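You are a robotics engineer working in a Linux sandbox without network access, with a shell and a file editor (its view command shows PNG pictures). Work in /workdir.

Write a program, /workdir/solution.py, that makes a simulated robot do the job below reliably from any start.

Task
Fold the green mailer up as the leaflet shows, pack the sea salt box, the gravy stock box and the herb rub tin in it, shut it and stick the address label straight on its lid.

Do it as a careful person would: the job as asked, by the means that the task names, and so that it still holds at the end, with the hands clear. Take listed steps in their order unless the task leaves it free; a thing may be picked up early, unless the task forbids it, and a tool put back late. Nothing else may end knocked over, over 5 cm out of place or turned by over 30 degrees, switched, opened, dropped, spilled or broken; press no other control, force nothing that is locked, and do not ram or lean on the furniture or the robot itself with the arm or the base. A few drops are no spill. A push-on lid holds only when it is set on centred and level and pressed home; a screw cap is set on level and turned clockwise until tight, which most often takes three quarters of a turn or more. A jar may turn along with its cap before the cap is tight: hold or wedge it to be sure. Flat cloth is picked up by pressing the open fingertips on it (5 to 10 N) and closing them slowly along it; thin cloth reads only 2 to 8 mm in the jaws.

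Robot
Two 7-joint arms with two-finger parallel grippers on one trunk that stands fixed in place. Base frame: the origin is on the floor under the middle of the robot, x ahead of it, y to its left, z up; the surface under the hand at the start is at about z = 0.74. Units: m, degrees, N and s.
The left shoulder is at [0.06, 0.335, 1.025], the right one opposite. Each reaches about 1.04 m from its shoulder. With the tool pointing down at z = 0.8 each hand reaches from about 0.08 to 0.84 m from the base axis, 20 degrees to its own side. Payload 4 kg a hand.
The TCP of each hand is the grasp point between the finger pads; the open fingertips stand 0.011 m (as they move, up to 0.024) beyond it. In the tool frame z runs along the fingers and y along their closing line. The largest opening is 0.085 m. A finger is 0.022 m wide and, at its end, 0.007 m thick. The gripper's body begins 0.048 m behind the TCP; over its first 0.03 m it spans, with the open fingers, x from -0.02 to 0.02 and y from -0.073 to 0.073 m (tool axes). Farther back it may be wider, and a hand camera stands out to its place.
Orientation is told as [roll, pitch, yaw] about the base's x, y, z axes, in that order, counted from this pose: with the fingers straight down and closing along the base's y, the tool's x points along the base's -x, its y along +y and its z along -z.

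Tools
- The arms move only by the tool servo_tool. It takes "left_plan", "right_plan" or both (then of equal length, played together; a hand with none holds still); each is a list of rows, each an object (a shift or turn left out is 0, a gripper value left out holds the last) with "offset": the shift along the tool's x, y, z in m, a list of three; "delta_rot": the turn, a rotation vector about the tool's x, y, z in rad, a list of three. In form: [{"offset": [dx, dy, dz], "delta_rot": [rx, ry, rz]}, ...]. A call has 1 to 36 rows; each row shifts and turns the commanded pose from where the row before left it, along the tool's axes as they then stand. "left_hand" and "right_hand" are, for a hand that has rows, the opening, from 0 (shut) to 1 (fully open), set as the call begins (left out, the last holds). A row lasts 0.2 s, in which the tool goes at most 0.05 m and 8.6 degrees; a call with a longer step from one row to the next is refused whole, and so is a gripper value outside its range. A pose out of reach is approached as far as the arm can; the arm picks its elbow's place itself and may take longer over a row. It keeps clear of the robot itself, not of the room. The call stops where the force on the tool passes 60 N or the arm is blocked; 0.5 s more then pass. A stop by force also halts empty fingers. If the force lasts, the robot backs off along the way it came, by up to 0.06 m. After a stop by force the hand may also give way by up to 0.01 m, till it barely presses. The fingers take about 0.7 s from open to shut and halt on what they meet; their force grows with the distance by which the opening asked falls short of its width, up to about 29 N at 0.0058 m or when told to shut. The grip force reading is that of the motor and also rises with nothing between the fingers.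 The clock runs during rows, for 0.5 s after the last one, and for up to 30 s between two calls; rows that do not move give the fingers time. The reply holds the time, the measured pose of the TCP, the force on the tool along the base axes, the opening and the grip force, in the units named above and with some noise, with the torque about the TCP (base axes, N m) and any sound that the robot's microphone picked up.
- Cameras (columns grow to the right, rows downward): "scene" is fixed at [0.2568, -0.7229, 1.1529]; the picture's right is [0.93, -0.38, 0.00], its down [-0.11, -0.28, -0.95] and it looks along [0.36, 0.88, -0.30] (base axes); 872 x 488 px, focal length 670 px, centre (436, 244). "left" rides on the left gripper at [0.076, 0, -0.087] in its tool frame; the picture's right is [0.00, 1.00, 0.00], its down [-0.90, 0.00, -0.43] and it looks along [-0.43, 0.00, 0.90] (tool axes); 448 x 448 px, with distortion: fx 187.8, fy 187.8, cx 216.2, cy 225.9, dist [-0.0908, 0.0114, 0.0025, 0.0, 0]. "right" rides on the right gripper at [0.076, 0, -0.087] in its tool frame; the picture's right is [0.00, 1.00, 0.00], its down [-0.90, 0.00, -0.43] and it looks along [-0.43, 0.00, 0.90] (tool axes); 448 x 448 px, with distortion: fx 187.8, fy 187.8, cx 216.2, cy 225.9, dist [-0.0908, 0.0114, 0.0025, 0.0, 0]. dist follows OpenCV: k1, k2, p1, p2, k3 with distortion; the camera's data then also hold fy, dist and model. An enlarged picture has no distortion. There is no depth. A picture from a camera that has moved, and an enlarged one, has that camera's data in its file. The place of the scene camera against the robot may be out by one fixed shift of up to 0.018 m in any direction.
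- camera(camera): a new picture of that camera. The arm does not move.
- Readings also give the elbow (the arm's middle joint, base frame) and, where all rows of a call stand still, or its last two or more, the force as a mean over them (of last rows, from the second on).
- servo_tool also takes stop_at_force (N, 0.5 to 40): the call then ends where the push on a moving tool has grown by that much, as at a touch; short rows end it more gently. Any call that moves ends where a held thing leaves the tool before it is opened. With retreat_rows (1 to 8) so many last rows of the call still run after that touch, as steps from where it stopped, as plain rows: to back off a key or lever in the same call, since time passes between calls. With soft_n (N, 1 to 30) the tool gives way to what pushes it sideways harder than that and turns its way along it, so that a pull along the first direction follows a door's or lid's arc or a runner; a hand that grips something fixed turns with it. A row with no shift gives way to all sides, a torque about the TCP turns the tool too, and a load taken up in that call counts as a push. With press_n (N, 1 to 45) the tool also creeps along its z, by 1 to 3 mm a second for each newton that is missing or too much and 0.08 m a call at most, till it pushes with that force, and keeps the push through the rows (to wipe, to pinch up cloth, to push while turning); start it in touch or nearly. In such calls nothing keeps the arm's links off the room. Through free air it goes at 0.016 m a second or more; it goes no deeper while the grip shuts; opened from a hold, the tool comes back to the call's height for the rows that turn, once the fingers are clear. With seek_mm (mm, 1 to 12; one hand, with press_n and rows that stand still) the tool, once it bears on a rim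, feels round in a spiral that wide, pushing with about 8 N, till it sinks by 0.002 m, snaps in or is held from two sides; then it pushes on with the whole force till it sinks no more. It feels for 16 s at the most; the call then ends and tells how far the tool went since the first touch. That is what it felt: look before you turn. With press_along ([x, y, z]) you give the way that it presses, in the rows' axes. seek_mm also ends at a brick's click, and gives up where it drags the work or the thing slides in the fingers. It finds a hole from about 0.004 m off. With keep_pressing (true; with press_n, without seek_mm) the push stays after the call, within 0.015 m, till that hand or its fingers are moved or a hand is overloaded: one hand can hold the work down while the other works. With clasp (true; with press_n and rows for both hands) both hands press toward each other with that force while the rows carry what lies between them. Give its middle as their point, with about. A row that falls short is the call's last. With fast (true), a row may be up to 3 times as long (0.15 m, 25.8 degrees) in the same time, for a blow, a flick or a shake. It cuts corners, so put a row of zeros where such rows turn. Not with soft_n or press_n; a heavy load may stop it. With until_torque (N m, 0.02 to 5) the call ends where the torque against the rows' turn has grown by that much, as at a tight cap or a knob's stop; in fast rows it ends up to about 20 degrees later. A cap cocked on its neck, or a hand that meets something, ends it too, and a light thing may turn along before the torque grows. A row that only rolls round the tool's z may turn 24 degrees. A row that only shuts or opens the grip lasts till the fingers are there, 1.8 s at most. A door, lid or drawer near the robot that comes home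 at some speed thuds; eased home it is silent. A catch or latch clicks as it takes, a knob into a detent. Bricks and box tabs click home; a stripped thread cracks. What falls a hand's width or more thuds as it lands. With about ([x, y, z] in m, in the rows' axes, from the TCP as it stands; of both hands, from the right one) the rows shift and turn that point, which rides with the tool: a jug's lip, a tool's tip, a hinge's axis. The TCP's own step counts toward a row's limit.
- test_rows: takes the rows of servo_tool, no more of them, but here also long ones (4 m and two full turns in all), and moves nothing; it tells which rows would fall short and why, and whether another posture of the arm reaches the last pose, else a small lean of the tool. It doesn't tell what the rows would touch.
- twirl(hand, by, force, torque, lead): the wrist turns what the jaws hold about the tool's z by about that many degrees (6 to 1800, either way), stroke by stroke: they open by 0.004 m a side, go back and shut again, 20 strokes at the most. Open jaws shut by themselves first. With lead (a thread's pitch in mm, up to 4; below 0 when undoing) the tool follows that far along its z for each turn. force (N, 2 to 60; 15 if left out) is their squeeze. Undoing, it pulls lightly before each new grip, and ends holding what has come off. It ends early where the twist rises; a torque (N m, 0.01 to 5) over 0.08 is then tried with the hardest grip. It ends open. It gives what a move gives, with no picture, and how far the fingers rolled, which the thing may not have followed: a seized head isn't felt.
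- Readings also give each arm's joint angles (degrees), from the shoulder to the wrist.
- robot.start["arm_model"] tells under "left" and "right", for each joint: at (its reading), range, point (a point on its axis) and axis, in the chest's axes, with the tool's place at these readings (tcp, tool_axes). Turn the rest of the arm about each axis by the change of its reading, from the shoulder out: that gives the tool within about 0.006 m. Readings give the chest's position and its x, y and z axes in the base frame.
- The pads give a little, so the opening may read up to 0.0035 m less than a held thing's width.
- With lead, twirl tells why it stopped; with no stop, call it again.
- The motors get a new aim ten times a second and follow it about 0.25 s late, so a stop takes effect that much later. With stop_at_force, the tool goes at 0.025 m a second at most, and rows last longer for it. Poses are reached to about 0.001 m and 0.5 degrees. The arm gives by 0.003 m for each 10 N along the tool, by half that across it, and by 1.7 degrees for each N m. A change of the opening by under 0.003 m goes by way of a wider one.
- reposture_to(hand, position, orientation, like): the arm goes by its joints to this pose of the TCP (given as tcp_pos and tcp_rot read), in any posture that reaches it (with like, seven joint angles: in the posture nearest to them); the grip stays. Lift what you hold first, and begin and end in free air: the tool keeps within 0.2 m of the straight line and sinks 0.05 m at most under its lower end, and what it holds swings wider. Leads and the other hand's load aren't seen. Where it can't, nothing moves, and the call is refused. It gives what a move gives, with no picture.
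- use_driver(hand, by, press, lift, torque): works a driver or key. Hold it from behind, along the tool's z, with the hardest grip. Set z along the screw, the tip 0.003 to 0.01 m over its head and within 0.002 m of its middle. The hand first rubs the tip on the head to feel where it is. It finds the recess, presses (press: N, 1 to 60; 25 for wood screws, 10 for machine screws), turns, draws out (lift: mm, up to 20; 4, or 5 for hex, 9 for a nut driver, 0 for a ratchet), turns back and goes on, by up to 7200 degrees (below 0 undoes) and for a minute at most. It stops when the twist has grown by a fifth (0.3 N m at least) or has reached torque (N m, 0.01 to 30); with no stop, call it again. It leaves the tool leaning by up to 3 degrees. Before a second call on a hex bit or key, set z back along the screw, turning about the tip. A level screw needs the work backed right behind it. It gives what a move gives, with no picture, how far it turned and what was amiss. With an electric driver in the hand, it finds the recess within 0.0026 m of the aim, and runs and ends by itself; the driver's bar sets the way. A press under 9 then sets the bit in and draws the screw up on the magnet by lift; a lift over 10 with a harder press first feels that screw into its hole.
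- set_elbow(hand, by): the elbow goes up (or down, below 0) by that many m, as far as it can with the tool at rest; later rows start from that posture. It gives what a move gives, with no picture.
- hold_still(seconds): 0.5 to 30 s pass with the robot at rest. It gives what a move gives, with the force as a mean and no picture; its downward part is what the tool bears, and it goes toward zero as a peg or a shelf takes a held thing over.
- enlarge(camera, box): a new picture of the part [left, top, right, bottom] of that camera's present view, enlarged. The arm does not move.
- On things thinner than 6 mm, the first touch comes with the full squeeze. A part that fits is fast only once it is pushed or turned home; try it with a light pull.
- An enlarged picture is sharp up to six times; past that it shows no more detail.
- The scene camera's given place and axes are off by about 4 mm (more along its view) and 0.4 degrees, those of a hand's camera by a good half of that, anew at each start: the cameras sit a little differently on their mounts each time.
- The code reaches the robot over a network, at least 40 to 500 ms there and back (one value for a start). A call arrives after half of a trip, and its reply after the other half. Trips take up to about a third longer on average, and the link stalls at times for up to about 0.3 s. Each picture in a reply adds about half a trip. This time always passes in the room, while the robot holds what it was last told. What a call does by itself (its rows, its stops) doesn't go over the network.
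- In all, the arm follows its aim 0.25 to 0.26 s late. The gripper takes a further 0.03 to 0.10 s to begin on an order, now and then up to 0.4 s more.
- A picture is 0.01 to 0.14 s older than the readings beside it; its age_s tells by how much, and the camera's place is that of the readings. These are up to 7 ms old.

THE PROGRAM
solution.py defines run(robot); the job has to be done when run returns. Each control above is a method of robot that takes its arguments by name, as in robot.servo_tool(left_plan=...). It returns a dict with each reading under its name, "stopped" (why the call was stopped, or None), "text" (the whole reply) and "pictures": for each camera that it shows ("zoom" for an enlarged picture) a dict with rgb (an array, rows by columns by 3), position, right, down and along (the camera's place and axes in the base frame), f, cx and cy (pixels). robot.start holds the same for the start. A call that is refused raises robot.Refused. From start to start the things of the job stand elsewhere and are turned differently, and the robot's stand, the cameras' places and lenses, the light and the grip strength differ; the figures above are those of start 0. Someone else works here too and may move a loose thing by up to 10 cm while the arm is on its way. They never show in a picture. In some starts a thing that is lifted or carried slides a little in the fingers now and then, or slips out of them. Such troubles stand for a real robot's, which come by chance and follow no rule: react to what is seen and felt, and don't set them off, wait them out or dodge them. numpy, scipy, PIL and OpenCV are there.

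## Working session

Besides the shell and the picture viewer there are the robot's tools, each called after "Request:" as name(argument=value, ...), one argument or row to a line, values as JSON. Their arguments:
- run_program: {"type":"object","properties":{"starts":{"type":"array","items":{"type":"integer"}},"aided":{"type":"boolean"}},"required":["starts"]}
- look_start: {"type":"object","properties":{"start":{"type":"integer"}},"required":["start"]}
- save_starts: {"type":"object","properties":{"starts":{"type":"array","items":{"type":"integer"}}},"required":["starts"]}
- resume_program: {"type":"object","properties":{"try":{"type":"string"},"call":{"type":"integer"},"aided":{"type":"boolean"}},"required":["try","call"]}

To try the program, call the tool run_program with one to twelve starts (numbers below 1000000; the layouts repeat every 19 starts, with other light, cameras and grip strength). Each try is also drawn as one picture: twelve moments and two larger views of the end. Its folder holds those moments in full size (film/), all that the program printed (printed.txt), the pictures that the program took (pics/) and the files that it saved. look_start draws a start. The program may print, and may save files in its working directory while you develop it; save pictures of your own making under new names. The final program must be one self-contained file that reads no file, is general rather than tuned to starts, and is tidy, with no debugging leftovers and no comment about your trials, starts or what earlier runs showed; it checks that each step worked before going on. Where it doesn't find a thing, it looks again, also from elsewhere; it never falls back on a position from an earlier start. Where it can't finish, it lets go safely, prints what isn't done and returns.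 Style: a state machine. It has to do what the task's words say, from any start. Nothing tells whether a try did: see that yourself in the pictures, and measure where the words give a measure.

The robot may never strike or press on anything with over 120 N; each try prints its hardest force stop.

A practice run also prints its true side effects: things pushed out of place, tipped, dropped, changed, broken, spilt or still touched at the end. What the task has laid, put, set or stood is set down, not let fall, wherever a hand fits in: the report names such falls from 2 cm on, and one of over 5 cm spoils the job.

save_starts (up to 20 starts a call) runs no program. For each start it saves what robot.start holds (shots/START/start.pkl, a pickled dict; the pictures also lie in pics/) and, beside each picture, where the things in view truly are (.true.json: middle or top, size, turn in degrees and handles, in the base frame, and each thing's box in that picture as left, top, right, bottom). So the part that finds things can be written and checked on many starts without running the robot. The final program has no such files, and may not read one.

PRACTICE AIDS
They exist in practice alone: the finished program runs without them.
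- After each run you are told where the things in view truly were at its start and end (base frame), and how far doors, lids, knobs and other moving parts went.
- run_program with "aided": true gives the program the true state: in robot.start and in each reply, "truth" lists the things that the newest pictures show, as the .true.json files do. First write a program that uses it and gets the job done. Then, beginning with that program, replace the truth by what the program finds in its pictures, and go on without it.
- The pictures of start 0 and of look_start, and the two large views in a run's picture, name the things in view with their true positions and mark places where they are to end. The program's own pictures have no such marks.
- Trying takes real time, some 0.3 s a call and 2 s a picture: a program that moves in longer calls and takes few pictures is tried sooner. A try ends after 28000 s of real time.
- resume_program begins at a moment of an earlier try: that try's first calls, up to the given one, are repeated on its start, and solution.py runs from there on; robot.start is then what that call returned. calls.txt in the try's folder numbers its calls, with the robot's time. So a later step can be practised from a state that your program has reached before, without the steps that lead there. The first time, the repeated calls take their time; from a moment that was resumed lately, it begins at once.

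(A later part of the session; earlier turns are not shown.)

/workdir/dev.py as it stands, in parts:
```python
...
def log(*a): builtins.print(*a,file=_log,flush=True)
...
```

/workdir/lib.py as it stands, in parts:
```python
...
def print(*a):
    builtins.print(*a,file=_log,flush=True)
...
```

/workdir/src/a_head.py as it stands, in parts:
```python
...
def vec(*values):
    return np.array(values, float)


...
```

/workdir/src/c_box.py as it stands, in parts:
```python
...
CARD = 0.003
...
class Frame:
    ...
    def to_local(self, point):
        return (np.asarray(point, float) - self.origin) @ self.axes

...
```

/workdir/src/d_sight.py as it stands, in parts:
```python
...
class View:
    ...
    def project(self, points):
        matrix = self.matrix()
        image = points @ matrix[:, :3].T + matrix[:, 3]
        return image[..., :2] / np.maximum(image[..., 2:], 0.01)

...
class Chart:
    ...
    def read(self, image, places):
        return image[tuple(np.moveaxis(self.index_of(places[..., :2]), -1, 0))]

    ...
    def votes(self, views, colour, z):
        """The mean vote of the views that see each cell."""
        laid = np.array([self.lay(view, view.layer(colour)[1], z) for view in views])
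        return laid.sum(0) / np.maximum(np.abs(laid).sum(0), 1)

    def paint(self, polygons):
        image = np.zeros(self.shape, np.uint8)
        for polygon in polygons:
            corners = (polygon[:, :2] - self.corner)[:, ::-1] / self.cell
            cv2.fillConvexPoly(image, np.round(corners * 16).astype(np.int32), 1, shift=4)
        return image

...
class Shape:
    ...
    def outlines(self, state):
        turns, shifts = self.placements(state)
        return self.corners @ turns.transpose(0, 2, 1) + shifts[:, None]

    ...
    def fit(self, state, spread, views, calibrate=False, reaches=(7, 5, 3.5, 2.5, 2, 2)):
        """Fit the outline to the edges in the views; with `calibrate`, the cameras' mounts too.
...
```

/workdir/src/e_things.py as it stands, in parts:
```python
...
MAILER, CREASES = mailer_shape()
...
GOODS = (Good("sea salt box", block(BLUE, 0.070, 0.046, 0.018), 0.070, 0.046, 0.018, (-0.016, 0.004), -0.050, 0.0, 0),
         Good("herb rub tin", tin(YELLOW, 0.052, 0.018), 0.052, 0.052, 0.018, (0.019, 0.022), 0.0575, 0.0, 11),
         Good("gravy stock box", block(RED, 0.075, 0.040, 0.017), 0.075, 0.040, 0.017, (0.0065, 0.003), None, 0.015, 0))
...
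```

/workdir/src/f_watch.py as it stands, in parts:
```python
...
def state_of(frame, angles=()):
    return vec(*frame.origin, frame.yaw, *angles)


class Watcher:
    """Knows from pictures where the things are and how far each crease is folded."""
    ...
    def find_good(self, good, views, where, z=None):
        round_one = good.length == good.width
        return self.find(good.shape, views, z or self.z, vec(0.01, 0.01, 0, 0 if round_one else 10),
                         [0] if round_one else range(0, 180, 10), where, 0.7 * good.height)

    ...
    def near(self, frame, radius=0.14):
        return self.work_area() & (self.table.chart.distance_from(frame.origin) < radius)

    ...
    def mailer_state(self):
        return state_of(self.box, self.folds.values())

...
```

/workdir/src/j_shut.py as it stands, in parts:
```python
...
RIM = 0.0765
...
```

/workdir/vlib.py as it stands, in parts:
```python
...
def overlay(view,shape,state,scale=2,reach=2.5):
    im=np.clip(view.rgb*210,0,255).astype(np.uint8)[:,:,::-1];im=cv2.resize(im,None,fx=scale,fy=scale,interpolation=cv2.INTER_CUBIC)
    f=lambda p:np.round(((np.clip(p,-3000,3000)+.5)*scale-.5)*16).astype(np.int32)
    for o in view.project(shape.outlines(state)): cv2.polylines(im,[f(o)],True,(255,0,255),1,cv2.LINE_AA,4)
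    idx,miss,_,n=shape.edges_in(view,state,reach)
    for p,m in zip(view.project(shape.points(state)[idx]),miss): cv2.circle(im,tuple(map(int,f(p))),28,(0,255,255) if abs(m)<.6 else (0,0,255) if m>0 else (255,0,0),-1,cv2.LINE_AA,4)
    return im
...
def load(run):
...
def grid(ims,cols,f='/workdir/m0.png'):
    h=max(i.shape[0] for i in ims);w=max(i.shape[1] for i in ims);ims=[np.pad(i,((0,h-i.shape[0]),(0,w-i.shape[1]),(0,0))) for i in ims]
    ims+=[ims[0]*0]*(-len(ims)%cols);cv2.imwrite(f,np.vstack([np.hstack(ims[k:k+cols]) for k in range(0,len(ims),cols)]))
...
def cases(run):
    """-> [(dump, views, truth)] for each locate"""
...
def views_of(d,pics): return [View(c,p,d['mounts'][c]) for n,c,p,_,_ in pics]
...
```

View /workdir/m0.png

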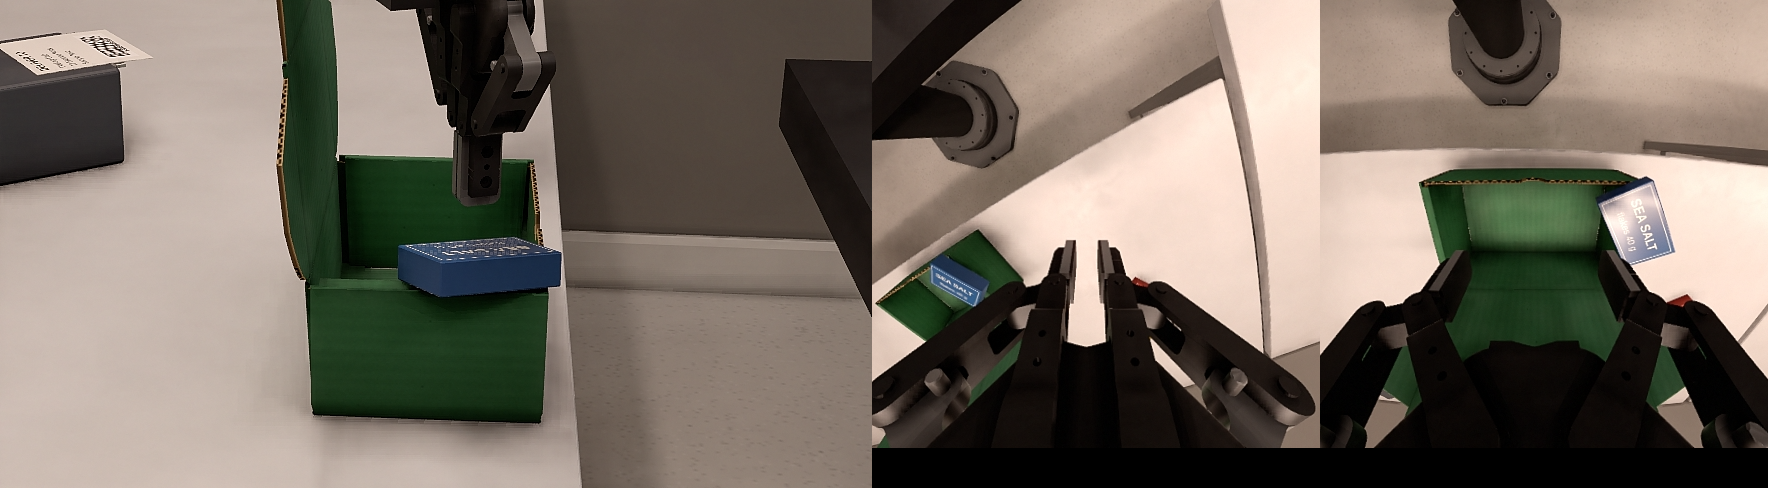

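```bash
cd /workdir; python3 - <<'E'
import glob,re
for d in sorted(glob.glob('runs/0[678][0-9]_start*')):
    if int(d[5:8])<68: continue
    try: L=open(d+'/log.txt').read().split('\n');T={int(l.split()[0]):float(l.split()[1]) for l in open(d+'/calls.txt') if l[0].isdigit()}
    except Exception as e: continue
    g=None
    for i,l in enumerate(L):
        m=re.match(r'\s+gripped #(\d+) l(\S+)',l)
        if m: g=int(m[1]);gp=m[2]
        if 'slipped out' in l and g:
            m=re.match(r'\s+at #(\d+) l(\S+)',L[i+1])
            if m: print(d[5:],l[12:22],'dt %.1f'%(T.get(int(m[1])-1,0)-T.get(g,0)),'calls',int(m[1])-1-g,gp,'->',m[2])
E
python3 - <<'E'
import json,numpy as np
for s in('083_start272','082_start270'):
  last=None
  for l in open(f'/workdir/runs/{s}/truth.jsonl'):
    n,tag,t=json.loads(l)
    for x in t:
        if x['name'].startswith('gravy') and 'gravy' in tag or x['name'].startswith('gravy') and 'lid' in tag:
            k=(x['centre'],x['yaw'],x['tilt'])
            if k!=last: print(s,n,tag[:14],k);last=k
E
grep -A12 "== pack the gravy" runs/083_start272/log.txt | cut -c1-130
```

```text
068_start21 gravy stoc dt 8.6 calls 2 [-338,101,9] -> [-196,-31,117]
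068_start45 sea salt b dt 4.2 calls 2 [-347,35,8] -> [-285,-24,111]
068_start45 herb rub t dt 3.2 calls 2 [-264,169,7] -> [-268,111,56]
068_start64 sea salt b dt 5.3 calls 2 [-348,31,8] -> [-203,-27,115]
068_start64 sea salt b dt 8.2 calls 2 [-281,-26,7] -> [-148,-23,117]
068_start64 gravy stoc dt 3.9 calls 2 [-303,337,7] -> [-286,114,86]
068_start64 gravy stoc dt 4.3 calls 2 [-303,201,9] -> [-294,115,66]
069_start52 sea salt b dt 6.6 calls 2 [-336,-24,9] -> [-296,-28,94]
076_start204 gravy stoc dt 4.1 calls 2 [-398,219,9] -> [-357,131,64]
076_start204 gravy stoc dt 2.0 calls 1 [-385,168,8] -> [-384,167,33]
076_start223 gravy stoc dt 3.6 calls 2 [-395,213,8] -> [-371,162,51]
076_start62 gravy stoc dt 9.6 calls 6 [-271,292,8] -> [-138,-32,117]
080_start213 sea salt b dt 11.8 calls 6 [-208,-42,8] -> [-204,-27,121]
080_start213 gravy stoc dt 3.7 calls 2 [-237,-31,7] -> [-259,-27,117]
080_start213 gravy stoc dt 3.7 calls 2 [-302,-42,8] -> [-196,-29,120]
081_start213 sea salt b dt 3.6 calls 2 [-351,20,8] -> [-288,-24,106]
081_start213 sea salt b dt 3.6 calls 2 [-297,-14,8] -> [-148,-26,116]
081_start213 gravy stoc dt 4.8 calls 3 [5,-18,12] -> [-245,-30,118]
082_start269 gravy stoc dt 1.2 calls 1 [-359,53,9] -> [-359,54,35]
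082_start270 gravy stoc dt 6.4 calls 6 [-259,162,8] -> [-195,-31,117]
083_start274 sea salt b dt 11.7 calls 6 [-350,23,9] -> [-78,-23,117]
083_start283 herb rub t dt 5.4 calls 2 [-250,247,8] -> [-269,78,84]
083_start272 21 slide the blan ([0.795, 0.326, 0.748], 29.0, 0)
083_start272 328 pack the gravy ([0.796, 0.324, 0.748], 28.0, 0)
083_start272 329 pack the gravy ([0.796, 0.324, 0.775], 28.0, 1)
083_start272 330 pack the gravy ([0.435, 0.254, 0.859], -117.0, 7)
083_start272 331 pack the gravy ([0.435, 0.254, 0.86], -117.0, 7)
083_start272 332 pack the gravy ([0.435, 0.255, 0.86], -117.0, 7)
083_start272 334 pack the gravy ([0.463, 0.042, 0.79], -180.0, 7)
083_start272 335 pack the gravy ([0.461, 0.042, 0.755], -180.0, 5)
083_start272 336 pack the gravy ([0.462, 0.042, 0.751], -179.0, 0)
083_start272 359 fold the lid's ([0.462, 0.042, 0.752], -179.0, 0)
083_start272 360 fold the lid's ([0.462, 0.042, 0.752], -180.0, 0)
083_start272 361 fold the lid's ([0.461, 0.042, 0.752], -180.0, 0)
083_start272 363 fold the lid's ([0.461, 0.043, 0.752], -180.0, 0)
083_start272 364 fold the lid's ([0.462, 0.042, 0.752], -179.0, 0)
083_start272 365 fold the lid's ([0.461, 0.043, 0.751], -180.0, 0)
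083_start272 373 fold the lid's ([0.461, 0.043, 0.752], -180.0, 0)
083_start272 378 shut the lid ([0.461, 0.043, 0.751], -180.0, 0)
083_start272 382 shut the lid ([0.461, 0.043, 0.751], -179.0, 0)
082_start270 19 slide the blan ([0.584, 0.317, 0.748], -162.0, 0)
082_start270 317 pack the gravy ([0.584, 0.316, 0.749], -162.0, 0)
082_start270 318 pack the gravy ([0.584, 0.317, 0.777], -162.0, 0)
082_start270 319 pack the gravy ([0.412, 0.256, 0.748], 63.0, 0)
082_start270 365 pack the gravy ([0.415, 0.255, 0.749], 63.0, 0)
082_start270 366 pack the gravy ([0.416, 0.255, 0.775], 63.0, 0)
082_start270 367 pack the gravy ([0.414, 0.262, 0.859], -115.0, 4)
082_start270 371 pack the gravy ([0.451, 0.052, 0.787], -178.0, 6)
082_start270 372 pack the gravy ([0.45, 0.056, 0.755], -178.0, 6)
082_start270 373 pack the gravy ([0.449, 0.056, 0.751], -178.0, 0)
082_start270 394 fold the lid's ([0.449, 0.056, 0.752], -178.0, 0)
082_start270 395 fold the lid's ([0.449, 0.056, 0.751], -178.0, 0)
082_start270 401 fold the lid's ([0.45, 0.055, 0.752], -177.0, 0)
082_start270 402 fold the lid's ([0.45, 0.055, 0.751], -177.0, 0)
082_start270 405 fold the lid's ([0.449, 0.055, 0.751], -177.0, 0)
082_start270 407 fold the lid's ([0.449, 0.055, 0.752], -177.0, 0)
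082_start270 409 fold the lid's ([0.449, 0.055, 0.751], -177.0, 0)
082_start270 410 fold the lid's ([0.449, 0.055, 0.752], -177.0, 0)
082_start270 411 fold the lid's ([0.449, 0.055, 0.751], -177.0, 0)
082_start270 431 shut the lid ([0.45, 0.055, 0.751], -177.0, 0)
082_start270 478 lay the label  ([0.45, 0.056, 0.751], -177.0, 0)
082_start270 481 lay the label  ([0.45, 0.055, 0.751], -177.0, 0)
== pack the gravy stock box #316 t543 real926
  saw gravy #321 ('[795,325,740]', 28, 'box', '[-272,337]') ('e', '[0,-1]', np.float64(-0.8)) False
  saw gravy #325 ('[795,325,740]', 29, 'box', '[-272,337]') ('e', '[0,-1]', np.float64(-0.3)) False
   gripped #328 l[-278,350,8] F[1,-1,2] o40
  loc #333 s0.54 n8 e[0,0],-0.3 moved[2,0] rw-19/-0!
   down #335 l[8,-12,14] F[-1,0,-1] o40
  loc #342 s0.68 n1 e[0,2],-0.5 moved[1,0] rw-18/-0!
   area 33 #342
  saw gravy #342 ('[463,41,743]', 0, 'box', '[9,3]') ('e', '[1,-1]', np.float64(-1.5)) False
== fold the lid's flaps #343 t579 real996
   rim held #347 l[-278,-31,134] F[0,-1,0] o85 r[86,-30,75] F[1,-1,14] o0
  loc #350 s0.64 n1 e[0,0],-0.3 moved[2,0] L4/-5
   tuck taken #355 l[-62,58,222] F[1,0,0] o3 r[85,-31,75] F[1,-1,16] o0
```

```bash
cd /workdir; cat vlib.py; sed -n 1,140p src/d_sight.py
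```

```text
import sys,glob,json,pickle,time
exec(''.join(open(f).read() for f in sorted(glob.glob('/workdir/src/*.py'))))
np.set_printoptions(precision=4,suppress=True,linewidth=200)
TINTS={};_V=View
def View(c,p,m,t=None): return _V(c,p,m,TINTS[c] if t is None else t)
def overlay(view,shape,state,scale=2,reach=2.5):
    im=np.clip(view.rgb*210,0,255).astype(np.uint8)[:,:,::-1];im=cv2.resize(im,None,fx=scale,fy=scale,interpolation=cv2.INTER_CUBIC)
    f=lambda p:np.round(((np.clip(p,-3000,3000)+.5)*scale-.5)*16).astype(np.int32)
    for o in view.project(shape.outlines(state)): cv2.polylines(im,[f(o)],True,(255,0,255),1,cv2.LINE_AA,4)
    idx,miss,_,n=shape.edges_in(view,state,reach)
    for p,m in zip(view.project(shape.points(state)[idx]),miss): cv2.circle(im,tuple(map(int,f(p))),28,(0,255,255) if abs(m)<.6 else (0,0,255) if m>0 else (255,0,0),-1,cv2.LINE_AA,4)
    return im
import os
def load(run):
    run='/workdir/runs/'+run;tr={}
    for l in open(run+'/truth.jsonl'):
        n,tag,t=json.loads(l);tr[n]=(tag,{x['name'].replace('green mailer ',''):x for x in t})
    out=[];calls=[int(l.split()[0]) for l in open(run+'/calls.txt') if l.split()[-1] in('camera','enlarge')]
    fs=sorted(glob.glob(run+'/pics/*.png'),key=lambda f:int(os.path.basename(f).split('_')[0]))
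    calls=([0]*3+calls)[-len(fs):]
    for f,n in zip(fs,calls):
        c=os.path.basename(f)[:-4].split('_')[1]
        if not os.path.exists(f[:-4]+'.json'): continue
        p=json.load(open(f[:-4]+'.json'));p['rgb']=cv2.imread(f)[:,:,::-1];out.append((n,c,p,*tr.get(n,('',{}))))
    for x in out[:3]: TINTS[x[1]]=tint_of(x[2])
    return out
def show(v): return np.clip(v.rgb*210,0,255).astype(np.uint8)[:,:,::-1]
def grid(ims,cols,f='/workdir/m0.png'):
    h=max(i.shape[0] for i in ims);w=max(i.shape[1] for i in ims);ims=[np.pad(i,((0,h-i.shape[0]),(0,w-i.shape[1]),(0,0))) for i in ims]
    ims+=[ims[0]*0]*(-len(ims)%cols);cv2.imwrite(f,np.vstack([np.hstack(ims[k:k+cols]) for k in range(0,len(ims),cols)]))
import types
_m=sys.modules['devpick']=types.ModuleType('devpick')
for _c in (Frame,Table,Chart): setattr(_m,_c.__name__,_c)
SHORT={'back wall':'B','front wall':'F','lid':'L','tuck flap':'T','left back ear':'lbe','left front ear':'lfe','right back ear':'rbe','right front ear':'rfe','left outer wall':'lo','left wall top':'lt','left inner wall':'li','right outer wall':'ro','right wall top':'rt','right inner wall':'ri','left lid wing':'lw','right lid wing':'rw'}
TRUE={'back':'back wall','front':'front wall','tuck':'tuck flap','lid':'lid'}
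for h in HANDS: TRUE.update({h+' wall':h+' outer wall',h+' top':h+' wall top',h+' inner':h+' inner wall',h+' wing':h+' lid wing',h+' front ear':h+' front ear',h+' back ear':h+' back ear'})
def cases(run):
    """-> [(dump, views, truth)] for each locate"""
    D=load(run);f=open(f'/workdir/runs/{run}/locates.pkl','rb');out=[]
    while 1:
        try: d=pickle.load(f)
        except EOFError: break
        pics=[];
        for x in [x for x in D if x[0]<=d['n'] and x[1]!='zoom'][::-1]:
            if x[0]!=d['n']-len(pics): break
            pics.append(x)
        T={}
        for x in pics[::-1]: T.update(x[4])
        out.append((d,pics[::-1][-3:],T))
    return out
def views_of(d,pics): return [View(c,p,d['mounts'][c]) for n,c,p,_,_ in pics]
def true_state(d,T):
    m=T['green mailer'];return vec(*m['centre'][:2],d['z'],m['yaw'],*[T[TRUE[c]]['now'] if TRUE[c] in T else d['folds'][c] for c in CREASES])
# ---------------------------------------------------------------------------- seeing

CAMERAS = HANDS + ("scene",)
MOUNT_SPREAD = {"left": vec(*[0.003] * 3, *[0.005] * 3), "right": vec(*[0.003] * 3, *[0.005] * 3),
                "scene": vec(*[0.012] * 3, *[0.008] * 3)}

# `measure` is how strongly a pixel shows the colour; `least` is the share of its brightness that counts.
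Colour = namedtuple("Colour", "measure least")
GREEN = Colour(lambda r, g, b: g - np.maximum(r, b), 0.13)
BLUE = Colour(lambda r, g, b: np.minimum(b - r, 2.5 * (b - g)), 0.06)
RED = Colour(lambda r, g, b: r - g - 1.5 * np.maximum(g - b, 0), 0.055)
YELLOW = Colour(lambda r, g, b: np.minimum(r, g) - b - np.abs(r - g) / 2, 0.11)
WHITE = Colour(lambda r, g, b: cv2.morphologyEx(np.minimum(r, b), cv2.MORPH_CLOSE, np.ones((5, 5))) - 0.7, 0.0)


def tint_of(picture):
    """A camera's colour cast, from the lightest pixels of a picture that overlooks the table."""
    pixels = np.reshape(picture["rgb"], (-1, 3))
    return np.median(pixels[pixels.min(1) >= np.percentile(pixels.min(1), 95)], 0)


class View:
    """A picture without distortion, its colours as shares of the table's grey."""

    def __init__(self, camera, picture, mount, tint):
        self.camera, self.mount = camera, mount
        self.given = vec(*picture["position"]), np.column_stack([picture[key] for key in ("right", "down", "along")])
        self.lens = np.array([[picture["f"], 0, picture["cx"]], [0, picture.get("fy", picture["f"]), picture["cy"]], [0, 0, 1]])
        rgb = np.ascontiguousarray(picture["rgb"]).astype(np.float32)
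        light = rgb.reshape(-1, 3)[::7]
        light = light[np.ptp(light / tint, axis=1) < 0.2 * (light / tint).max(1)]
        rgb /= np.median(light[light[:, 1] >= np.percentile(light[:, 1], 65)], 0)
        if "dist" in picture:
            bent, self.lens = self.lens, self.lens + [[0, 0, 30], [0, 0, 30], [0, 0, 0]]
            size = rgb.shape[1] + 60, rgb.shape[0] + 60
            maps = cv2.initUndistortRectifyMap(bent, vec(*picture["dist"]), None, self.lens, size, cv2.CV_32FC1)
            rgb = cv2.remap(rgb, *maps, cv2.INTER_LINEAR)
        self.rgb = cv2.GaussianBlur(rgb, (0, 0), 0.6)
        self.brightness = self.rgb.max(2)
        self.chroma = self.brightness - self.rgb.min(2)
        self.behind_arms = np.zeros(self.brightness.shape, np.uint8)
        self.layers = {}

    def dark(self, limit=0.36):
        return (self.brightness < limit) & (self.chroma < 0.05)

    def own_hand(self, limit=0.36):
        """The dark pixels that join up with the bottom of a hand camera's picture."""
        dark = self.dark(limit) & (self.camera in HANDS)
        blobs = cv2.connectedComponents(dark.astype(np.uint8))[1]
        return dark & np.isin(blobs, blobs[-1])

    def mask(self, balls, farthest):
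        """Note what the balls hide that are nearer than the given point."""
        eye, axes = self.pose()
        for middle, radius in balls:
            depth = (middle - eye) @ axes[:, 2]
            if radius + 0.02 < depth and np.linalg.norm(middle - eye) < np.linalg.norm(farthest - eye) + 0.08:
                cv2.circle(self.behind_arms, self.project(middle).astype(int).tolist(), int(self.lens[0, 0] * radius / depth), 1, -1)

    def pose(self):
        place, axes = self.given
        return place + axes @ self.mount[:3], axes @ Rotation.from_rotvec(self.mount[3:]).as_matrix()

    def matrix(self):
        place, axes = self.pose()
        return self.lens @ np.column_stack([axes.T, -axes.T @ place])

    def project(self, points):
        matrix = self.matrix()
        image = points @ matrix[:, :3].T + matrix[:, 3]
        return image[..., :2] / np.maximum(image[..., 2:], 0.01)

    def plain(self):
        """Which pixels look like bare table."""
        contrast = cv2.morphologyEx(self.rgb, cv2.MORPH_GRADIENT, np.ones((3, 3))).max(2)
        busy = (contrast > 0.08) | (self.chroma > 0.06) | (self.brightness < 0.55)
        return cv2.morphologyEx(busy.astype(np.uint8), cv2.MORPH_CLOSE, np.ones((9, 9))) == 0

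    def layer(self, colour):
        """How strongly each pixel shows a colour, and a vote: 1 for it, -1 against, 0 where hidden."""
        if colour not in self.layers:
            measure = colour.measure(*cv2.split(self.rgb))
            shown = (measure > colour.least * (self.brightness + 0.08)).astype(np.uint8)
            shown = cv2.morphologyEx(shown, cv2.MORPH_CLOSE, np.ones((3, 3)))
            hidden = (self.own_hand(0.72) if colour is WHITE else self.dark()) | (self.behind_arms > 0)
            if colour is WHITE:
                shown[hidden] = 0
            self.layers[colour] = measure, np.where(shown, 1, np.where(hidden, 0, -1)).astype(np.float32)
        return self.layers[colour]


def sample(image, pixels):
    return cv2.remap(image, pixels.astype(np.float32), None, cv2.INTER_LINEAR)


class Chart:
    """A grid over the work area, for pictures laid out on a level plane: x down the rows, y across."""

    def __init__(self, cell, corner=(0.1, -0.8), size=(1.0, 1.7)):
        self.cell, self.corner = cell, vec(*corner)
        self.shape = tuple(np.round(vec(*size) / cell).astype(int))

    def place_of(self, index):
        return self.corner + self.cell * np.asarray(index)

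    def index_of(self, place):
        return np.clip(np.round((place - self.corner) / self.cell).astype(int), 0, vec(*self.shape).astype(int) - 1)

    def read(self, image, places):
        return image[tuple(np.moveaxis(self.index_of(places[..., :2]), -1, 0))]

    def lay(self, view, image, z):
        plane = np.array([[0, self.cell, self.corner[0]], [self.cell, 0, self.corner[1]], [0, 0, z], [0, 0, 1]])
        warp = view.matrix() @ plane
        rows, columns = np.indices(self.shape)
        ahead = warp[2, 0] * columns + warp[2, 1] * rows + warp[2, 2] > 0.01
        return ahead * cv2.warpPerspective(image.astype(np.float32), warp, self.shape[::-1], flags=cv2.INTER_LINEAR | cv2.WARP_INVERSE_MAP)

    def votes(self, views, colour, z):
        """The mean vote of the views that see each cell."""
        laid = np.array([self.lay(view, view.layer(colour)[1], z) for view in views])
        return laid.sum(0) / np.maximum(np.abs(laid).sum(0), 1)

    def paint(self, polygons):
        image = np.zeros(self.shape, np.uint8)
        for polygon in polygons:
            corners = (polygon[:, :2] - self.corner)[:, ::-1] / self.cell
            cv2.fillConvexPoly(image, np.round(corners * 16).astype(np.int32), 1, shift=4)
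        return image

    def places(self):
        return self.place_of(np.moveaxis(np.indices(self.shape), 0, -1))

    def distance_from(self, place):
        return np.linalg.norm(self.places() - place[:2], axis=2)

    def distance_to(self, taken):
        return self.cell * cv2.distanceTransform((taken == 0).astype(np.uint8), cv2.DIST_L2, 5)
```

```bash
cd /workdir; cat > t2.py <<'E'
from vlib import *
import re
for run in sys.argv[1:]:
    L=open(f'runs/{run}/log.txt').read().split('\n');ns={}
    for i,l in enumerate(L):
        m=re.match(r'\s+area (\d+) #(\d+)',l)
        if m: ns[int(m[2])]=L[i+1].split()[1]
    st=pickle.load(open(sorted(glob.glob(f'runs/{run}/state_*.pkl'))[1],'rb'))
    out=[]
    for d,pics,T in cases(run):
        if d['n'] not in ns: continue
        good=[g for g in GOODS if g.name.startswith(ns[d['n']])][0]
        w=Watcher.__new__(Watcher);w.__dict__.update(d);w.table=st['table'];views=views_of(d,pics);chart=w.table.chart
        floor=chart.paint([MAILER.outlines(w.mailer_state())[0]])
        shown=w.near(w.box,0.2)*(chart.votes(views[:1],good.shape.colour,w.z+CARD+good.height)>0)
        shown=cv2.morphologyEx(shown.astype(np.uint8),cv2.MORPH_OPEN,np.ones((3,3)))*chart.cell**2*1e4
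        a,t=(shown*floor).sum(),shown.sum()
        o=f"{good.name[:3]}{a:.0f}/{t:.0f}"
        if a<0.6*t or a<5:
            p=w.find_good(good,views,w.near(w.box),w.z+RIM)
            o+=f" rim:{p and (w.box.to_local(p.origin)*1e3).round()} {p and round(p.yaw)} true {T.get(good.name,{}).get('centre')} {p and p.origin}"
        out.append(o)
    print(run,*out)
E
python3 t2.py 083_start274 083_start283 082_start270 082_start269 083_start272 083_start275 083_start276 083_start277 083_start278 083_start279 083_start280 081_start213 080_start213
```

```text
083_start274 sea7/74 rim:[-100.  -10.   77.] 32 true [0.431, 0.224, 0.826] [0.4455 0.2338 0.8164] her28/32 her31/41 gra26/26
083_start283 sea33/33 sea36/36 her0/0 rim:None None true [0.561, 0.299, 0.749] None her28/32 her29/29 gra31/31
082_start270 sea37/37 sea40/40 her29/30 her29/29 gra0/18 rim:None None true [0.412, 0.256, 0.748] None gra32/32
082_start269 sea35/35 sea39/39 her27/45 her29/41 gra0/0 rim:None None true [0.495, 0.439, 0.748] None gra33/33
083_start272 sea35/35 sea36/36 her29/31 her29/29 gra33/33
083_start275 sea36/36 sea36/36 her28/28 her31/31 gra32/32
083_start276 sea37/37 sea39/39 her31/32 her30/30 gra35/35
083_start277 sea37/37 sea36/36 her27/27 her28/28 her28/28 gra32/32
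083_start278 sea34/34 sea38/38 her29/29 her30/30 gra34/34
083_start279 sea36/36 sea36/36 her27/30 her28/28 gra31/31
083_start280 sea36/36 sea36/36 her27/27 her28/28 her28/28 gra32/32Traceback (most recent call last):
  File "/workdir/t2.py", line 20, in <module>
    p=w.find_good(good,views,w.near(w.box),w.z+RIM)
  File "<string>", line 857, in find_good
  File "<string>", line 845, in find
  File "<string>", line 536, in matches
ValueError: operands could not be broadcast together with shapes (4,1) (250,425) 
```

```bash
cd /workdir; sed -n 140,330p src/d_sight.py; cat > t3.py <<'E'
from vlib import *
run='083_start274';st=pickle.load(open(sorted(glob.glob(f'runs/{run}/state_*.pkl'))[1],'rb'));good=GOODS[0]
for d,pics,T in cases(run):
    if d['n']!=325: continue
    w=Watcher.__new__(Watcher);w.__dict__.update(d);w.table=st['table'];views=views_of(d,pics)
    p=w.find_good(good,views,w.near(w.box),w.z+RIM)
    s=state_of(p);t=vec(0.431,0.224,0.817,30)
    print(good.shape.fit(s,vec(.01,.01,0,10),views),good.shape.fit(t,vec(.01,.01,0,10),views),good.shape.fit(s,vec(.01,.01,0.01,10),views))
    c=lambda v,x:(lambda q,im:im[max(0,int(q[1]*3)-200):int(q[1]*3)+200,max(0,int(q[0]*3)-200):int(q[0]*3)+200])(v.project(t[:3]),overlay(v,good.shape,x,3))
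    grid([c(v,x) for x in (s,t) for v in views],3)
E
python3 t3.py
```

```text
def rectangle(u0, u1, v0, v1):
    return [(u0, v0), (u1, v0), (u1, v1), (u0, v1)]


def covered(corners, normals, eye, rays, depth=np.inf):
    """Which rays from the eye pass through a convex face, within that multiple of their length."""
    relative = corners - eye
    sides = np.tensordot(rays, np.cross(relative, np.roll(relative, -1, 1)), (1, 2))
    reach = (relative[:, 0] * normals).sum(1) / (rays @ normals.T + 1e-12)
    return (((sides >= 0).all(2) | (sides <= 0).all(2)) & (reach > 0) & (reach < depth)).any(1)


class Shape:
    """Convex faces on hinged parts. Its state is x, y, z, yaw and the angle of each hinge."""

    def __init__(self, colour, faces, hinges=(), thickness=0.0):
        self.colour, self.hinges, self.thickness = colour, hinges, thickness
        self.parts = np.array([part for part, _ in faces])
        most = max(len(outline) for _, outline in faces)
        self.corners = np.array([[*outline, *[outline[-1]] * (most - len(outline))] for _, outline in faces], float)
        areas = np.cross(self.corners, np.roll(self.corners, -1, 1)).sum(1)
        self.normals = areas / np.linalg.norm(areas, axis=1, keepdims=True)
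        marks = []
        for face, outline in enumerate(self.corners):
            for first, second in zip(outline, np.roll(outline, -1, 0)):
                length = np.linalg.norm(second - first)
                count = int(round(length / (0.007 if thickness else 0.004)))
                marks += [(face, first + (second - first) * (k + 0.5) / count, (second - first) / length) for k in range(count)]
        self.mark_faces, self.marks, self.tangents = map(np.array, zip(*marks))
        self.outwards = np.cross(self.tangents, self.normals[self.mark_faces])
        eye = vec(0, 0, 5)
        self.cut = (thickness > 0) & ~covered(self.corners, self.normals, eye, self.marks + 0.001 * self.outwards - eye)

    def placements(self, state):
        """The turn and the shift of each face."""
        turns, shifts = [turn_z(state[3])], [state[:3]]
        for (parent, point, axis), angle in zip(self.hinges, state[4:]):
            turns.append(turns[parent] @ turn(axis, angle))
            shifts.append(shifts[parent] + (turns[parent] - turns[-1]) @ point)
        return np.array(turns)[self.parts], np.array(shifts)[self.parts]

    def outlines(self, state):
        turns, shifts = self.placements(state)
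        return self.corners @ turns.transpose(0, 2, 1) + shifts[:, None]

    def points(self, state):
        turns, shifts = self.placements(state)
        return np.einsum("nij,nj->ni", turns[self.mark_faces], self.marks) + shifts[self.mark_faces]

    def matches(self, views, z, chart, yaws, where=1, rim=None):
        """The places (x, y, yaw) where the flat shape matches best on a level plane, the best first."""
        votes, cell = chart.votes(views, self.colour, z), chart.cell
        half = cell * np.ceil((np.linalg.norm(self.corners[..., :2], axis=2).max() + 0.06) / cell)
        stencil, scores = Chart(cell, (-half, -half), (2 * half + cell,) * 2), []
        for yaw in yaws:
            inside = stencil.paint(self.corners @ turn_z(yaw).T)
            around = stencil.distance_to(inside) < 0.014 if rim is None else stencil.paint([rim @ turn_z(yaw).T])
            around = around * (1 - inside)
            scores.append(cv2.filter2D(votes, -1, (inside / inside.sum() - around / around.sum()) / 2, borderType=cv2.BORDER_CONSTANT))
        best = np.max(scores, 0) * where
        for _ in range(8):
            index = np.unravel_index(best.argmax(), best.shape)
            if best[index] < 0.4:
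                return
            yield vec(*chart.place_of(index), yaws[np.argmax([score[index] for score in scores])])
            best[chart.distance_from(chart.place_of(index)) < 0.04] = 0

    def overlap(self, state, views):
        """The votes of the pixels that the shape covers, in a coarse drawing."""
        outlines, total = self.outlines(state), 0
        for view in views:
            votes = view.layer(self.colour)[1][::2, ::2]
            drawing = np.zeros(votes.shape, np.uint8)
            for corners in np.round(np.clip(view.project(outlines), -4000, 4000) * 8).astype(np.int32):
                cv2.fillConvexPoly(drawing, corners, 1, shift=4)
            total += votes[drawing > 0].sum()
        return total

    def scan(self, state, index, values, views):
        """The state with one value changed to the one that overlaps best; in doubt it stays."""
        trials = np.tile(state, (len(values) + 1, 1))
        trials[1:, index] = values
        return max(trials, key=lambda trial: self.overlap(trial, views) - 1.5 * abs(trial[index] - state[index]))

    def fit_roughly(self, state, spread, views):
        """Move each free value in shrinking steps for as long as the overlap grows."""
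        expected, state = state, state.copy()
        free = np.flatnonzero(spread)

        def worth(trial):
            return self.overlap(trial, views) - 6 * (((trial - expected)[free] / spread[free]) ** 2).sum()

        best = worth(state)
        for share in (1, 1, 0.5, 0.5, 0.25, 0.12):
            for index in free:
                for step in (share * spread[index], -share * spread[index]):
                    while True:
                        trial = state.copy()
                        trial[index] += step
                        gain = worth(trial) - best
                        if gain <= 0:
                            break
                        state, best = trial, best + gain
        return state

    def edges_in(self, view, state, reach):
        """Match the visible outline to the picture's edges.

        Returns the marks that were matched, how far off each is in pixels, how that changes as
        the mark moves, and how many marks should have been seen.
        """
        measure, votes = view.layer(self.colour)
        turns = self.placements(state)[0]
        outlines, normals = self.outlines(state), np.einsum("fij,fj->fi", turns, self.normals)
        tangents, outwards = (np.einsum("nij,nj->ni", turns[self.mark_faces], x) for x in (self.tangents, self.outwards))
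        eye, axes = view.pose()
        points = self.points(state)
        distance = np.linalg.norm(points - eye, axis=1, keepdims=True)
        rays = (points - eye) / distance
        facing = (rays * normals[self.mark_faces]).sum(1, keepdims=True)
        across = np.cross(tangents, rays)
        across *= np.sign((across * outwards).sum(1, keepdims=True)) / (np.linalg.norm(across, axis=1, keepdims=True) + 1e-9)
        cut_shows = self.cut & ((rays * outwards).sum(1) < -0.3)
        points = points - np.sign(facing) * normals[self.mark_faces] * self.thickness / 2
        beyond = points + across * (0.0005 + 1.5 * distance / view.lens[0, 0])
        pixels = view.project(points)
        seen = (np.abs(facing[:, 0]) > 0.08) & ((points - eye) @ axes[:, 2] > 0.05)
        seen &= ((pixels > 3) & (pixels < vec(*votes.shape[::-1]) - 4)).all(1)
        seen &= ~covered(outlines, normals, eye, points - eye, 0.996) & (cut_shows | ~covered(outlines, normals, eye, beyond - eye))
        index = np.flatnonzero(seen)
        if not len(index):
            return index, np.zeros(0), np.zeros((0, 3)), 0
        points, pixels = points[index], pixels[index]
        along = view.project(points + 1e-4 * tangents[index]) - pixels
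        normal = along[:, ::-1] * (1, -1) / (np.linalg.norm(along, axis=1, keepdims=True) + 1e-12)
        normal *= np.sign((normal * (view.project(beyond[index]) - pixels)).sum(1, keepdims=True))
        offsets = np.arange(-reach - 1.5, reach + 1.6, 0.5)
        profile = sample(measure, pixels[:, None] + normal[:, None] * offsets[:, None])
        drop, offsets = profile[:, :-4] - profile[:, 4:], offsets[2:-2]
        peak = 1 + (drop * np.exp(-0.5 * (offsets / reach) ** 2))[:, 1:-1].argmax(1)
        before, here, after = (drop[np.arange(len(peak)), peak + k] for k in (-1, 0, 1))
        miss = offsets[peak] + np.clip(0.25 * (after - before) / np.maximum(2 * here - before - after, 1e-6), -0.5, 0.5)
        sides = sample(votes, pixels[:, None] + normal[:, None] * (miss[:, None, None] + vec(-2, 3)[:, None]))
        open_to_view = (np.abs(sides) > 0.3).all(1)
        matched = open_to_view & (here > 0.025) & (sides[:, 0] > 0)
        slope = np.column_stack([((view.project(points + 1e-4 * axis) - pixels) * normal).sum(1) for axis in np.eye(3)]) / 1e-4
        return index[matched], miss[matched], slope[matched], open_to_view.sum()

    def fit(self, state, spread, views, calibrate=False, reaches=(7, 5, 3.5, 2.5, 2, 2)):
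        """Fit the outline to the edges in the views; with `calibrate`, the cameras' mounts too.

        Returns the state, the doubt that is left in it, and the share of the outline that was found.
        """
        expected, state = state, state.copy()
        free = np.flatnonzero(spread)
        mounts = {view.camera: view.mount for view in views} if calibrate else {}
        scales = np.concatenate([spread[free], *[MOUNT_SPREAD[camera] for camera in mounts]])
        for reach in reaches:
            points = self.points(state)
            moves = np.array([self.points(state + 0.01 * spread * (np.arange(len(state)) == k)) - points for k in free]) / 0.01
            stiffness, pull = np.eye(len(scales)), -np.concatenate([(state - expected)[free], *mounts.values()]) / scales
            found = wanted = 0
            for view in views:
                index, miss, slope, count = self.edges_in(view, state, reach)
                rows = np.zeros((len(index), len(scales)))
                rows[:, :len(free)] = np.einsum("knj,nj->nk", moves[:, index], slope)
                if calibrate:
                    eye, axes = view.pose()
                    column = len(free) + 6 * list(mounts).index(view.camera)
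                    rows[:, column:column + 6] = -np.hstack([slope @ axes, np.cross(points[index] - eye, slope) @ axes]) * MOUNT_SPREAD[view.camera]
                weighted = rows.T / (1 + (miss / (0.35 * reach)) ** 2)
                stiffness, pull = stiffness + weighted @ rows, pull + weighted @ miss
                found, wanted = found + (np.abs(miss) < 1.2).sum(), wanted + count
            step = np.linalg.solve(stiffness, pull) * scales
            state[free] += step[:len(free)]
            for mount, change in zip(mounts.values(), step[len(free):].reshape(-1, 6)):
                mount += change
        doubt = np.zeros(len(state))
        doubt[free] = (np.sqrt(np.diag(np.linalg.inv(stiffness))) * scales)[:len(free)]
        return state, doubt, found / max(wanted, 20)


def prism(colour, outline, height):
    """A thing with upright sides."""
    top = [(*corner, height) for corner in outline]
    sides = [[(*a, 0), (*b, 0), (*b, height), (*a, height)] for a, b in zip(outline, outline[1:] + outline[:1])]
    return Shape(colour, [(0, face) for face in [top] + sides])


(array([ 0.4369,  0.2285,  0.8164, 31.6321]), array([0.0004, 0.0003, 0.    , 0.3403]), np.float64(0.40298507462686567)) (array([ 0.4311,  0.2246,  0.817 , 31.4235]), array([0.0002, 0.0002, 0.    , 0.2988]), np.float64(0.6019417475728155)) (array([ 0.4399,  0.2299,  0.8177, 31.439 ]), array([0.0006, 0.0004, 0.0003, 0.3593]), np.float64(0.3811881188118812))
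```

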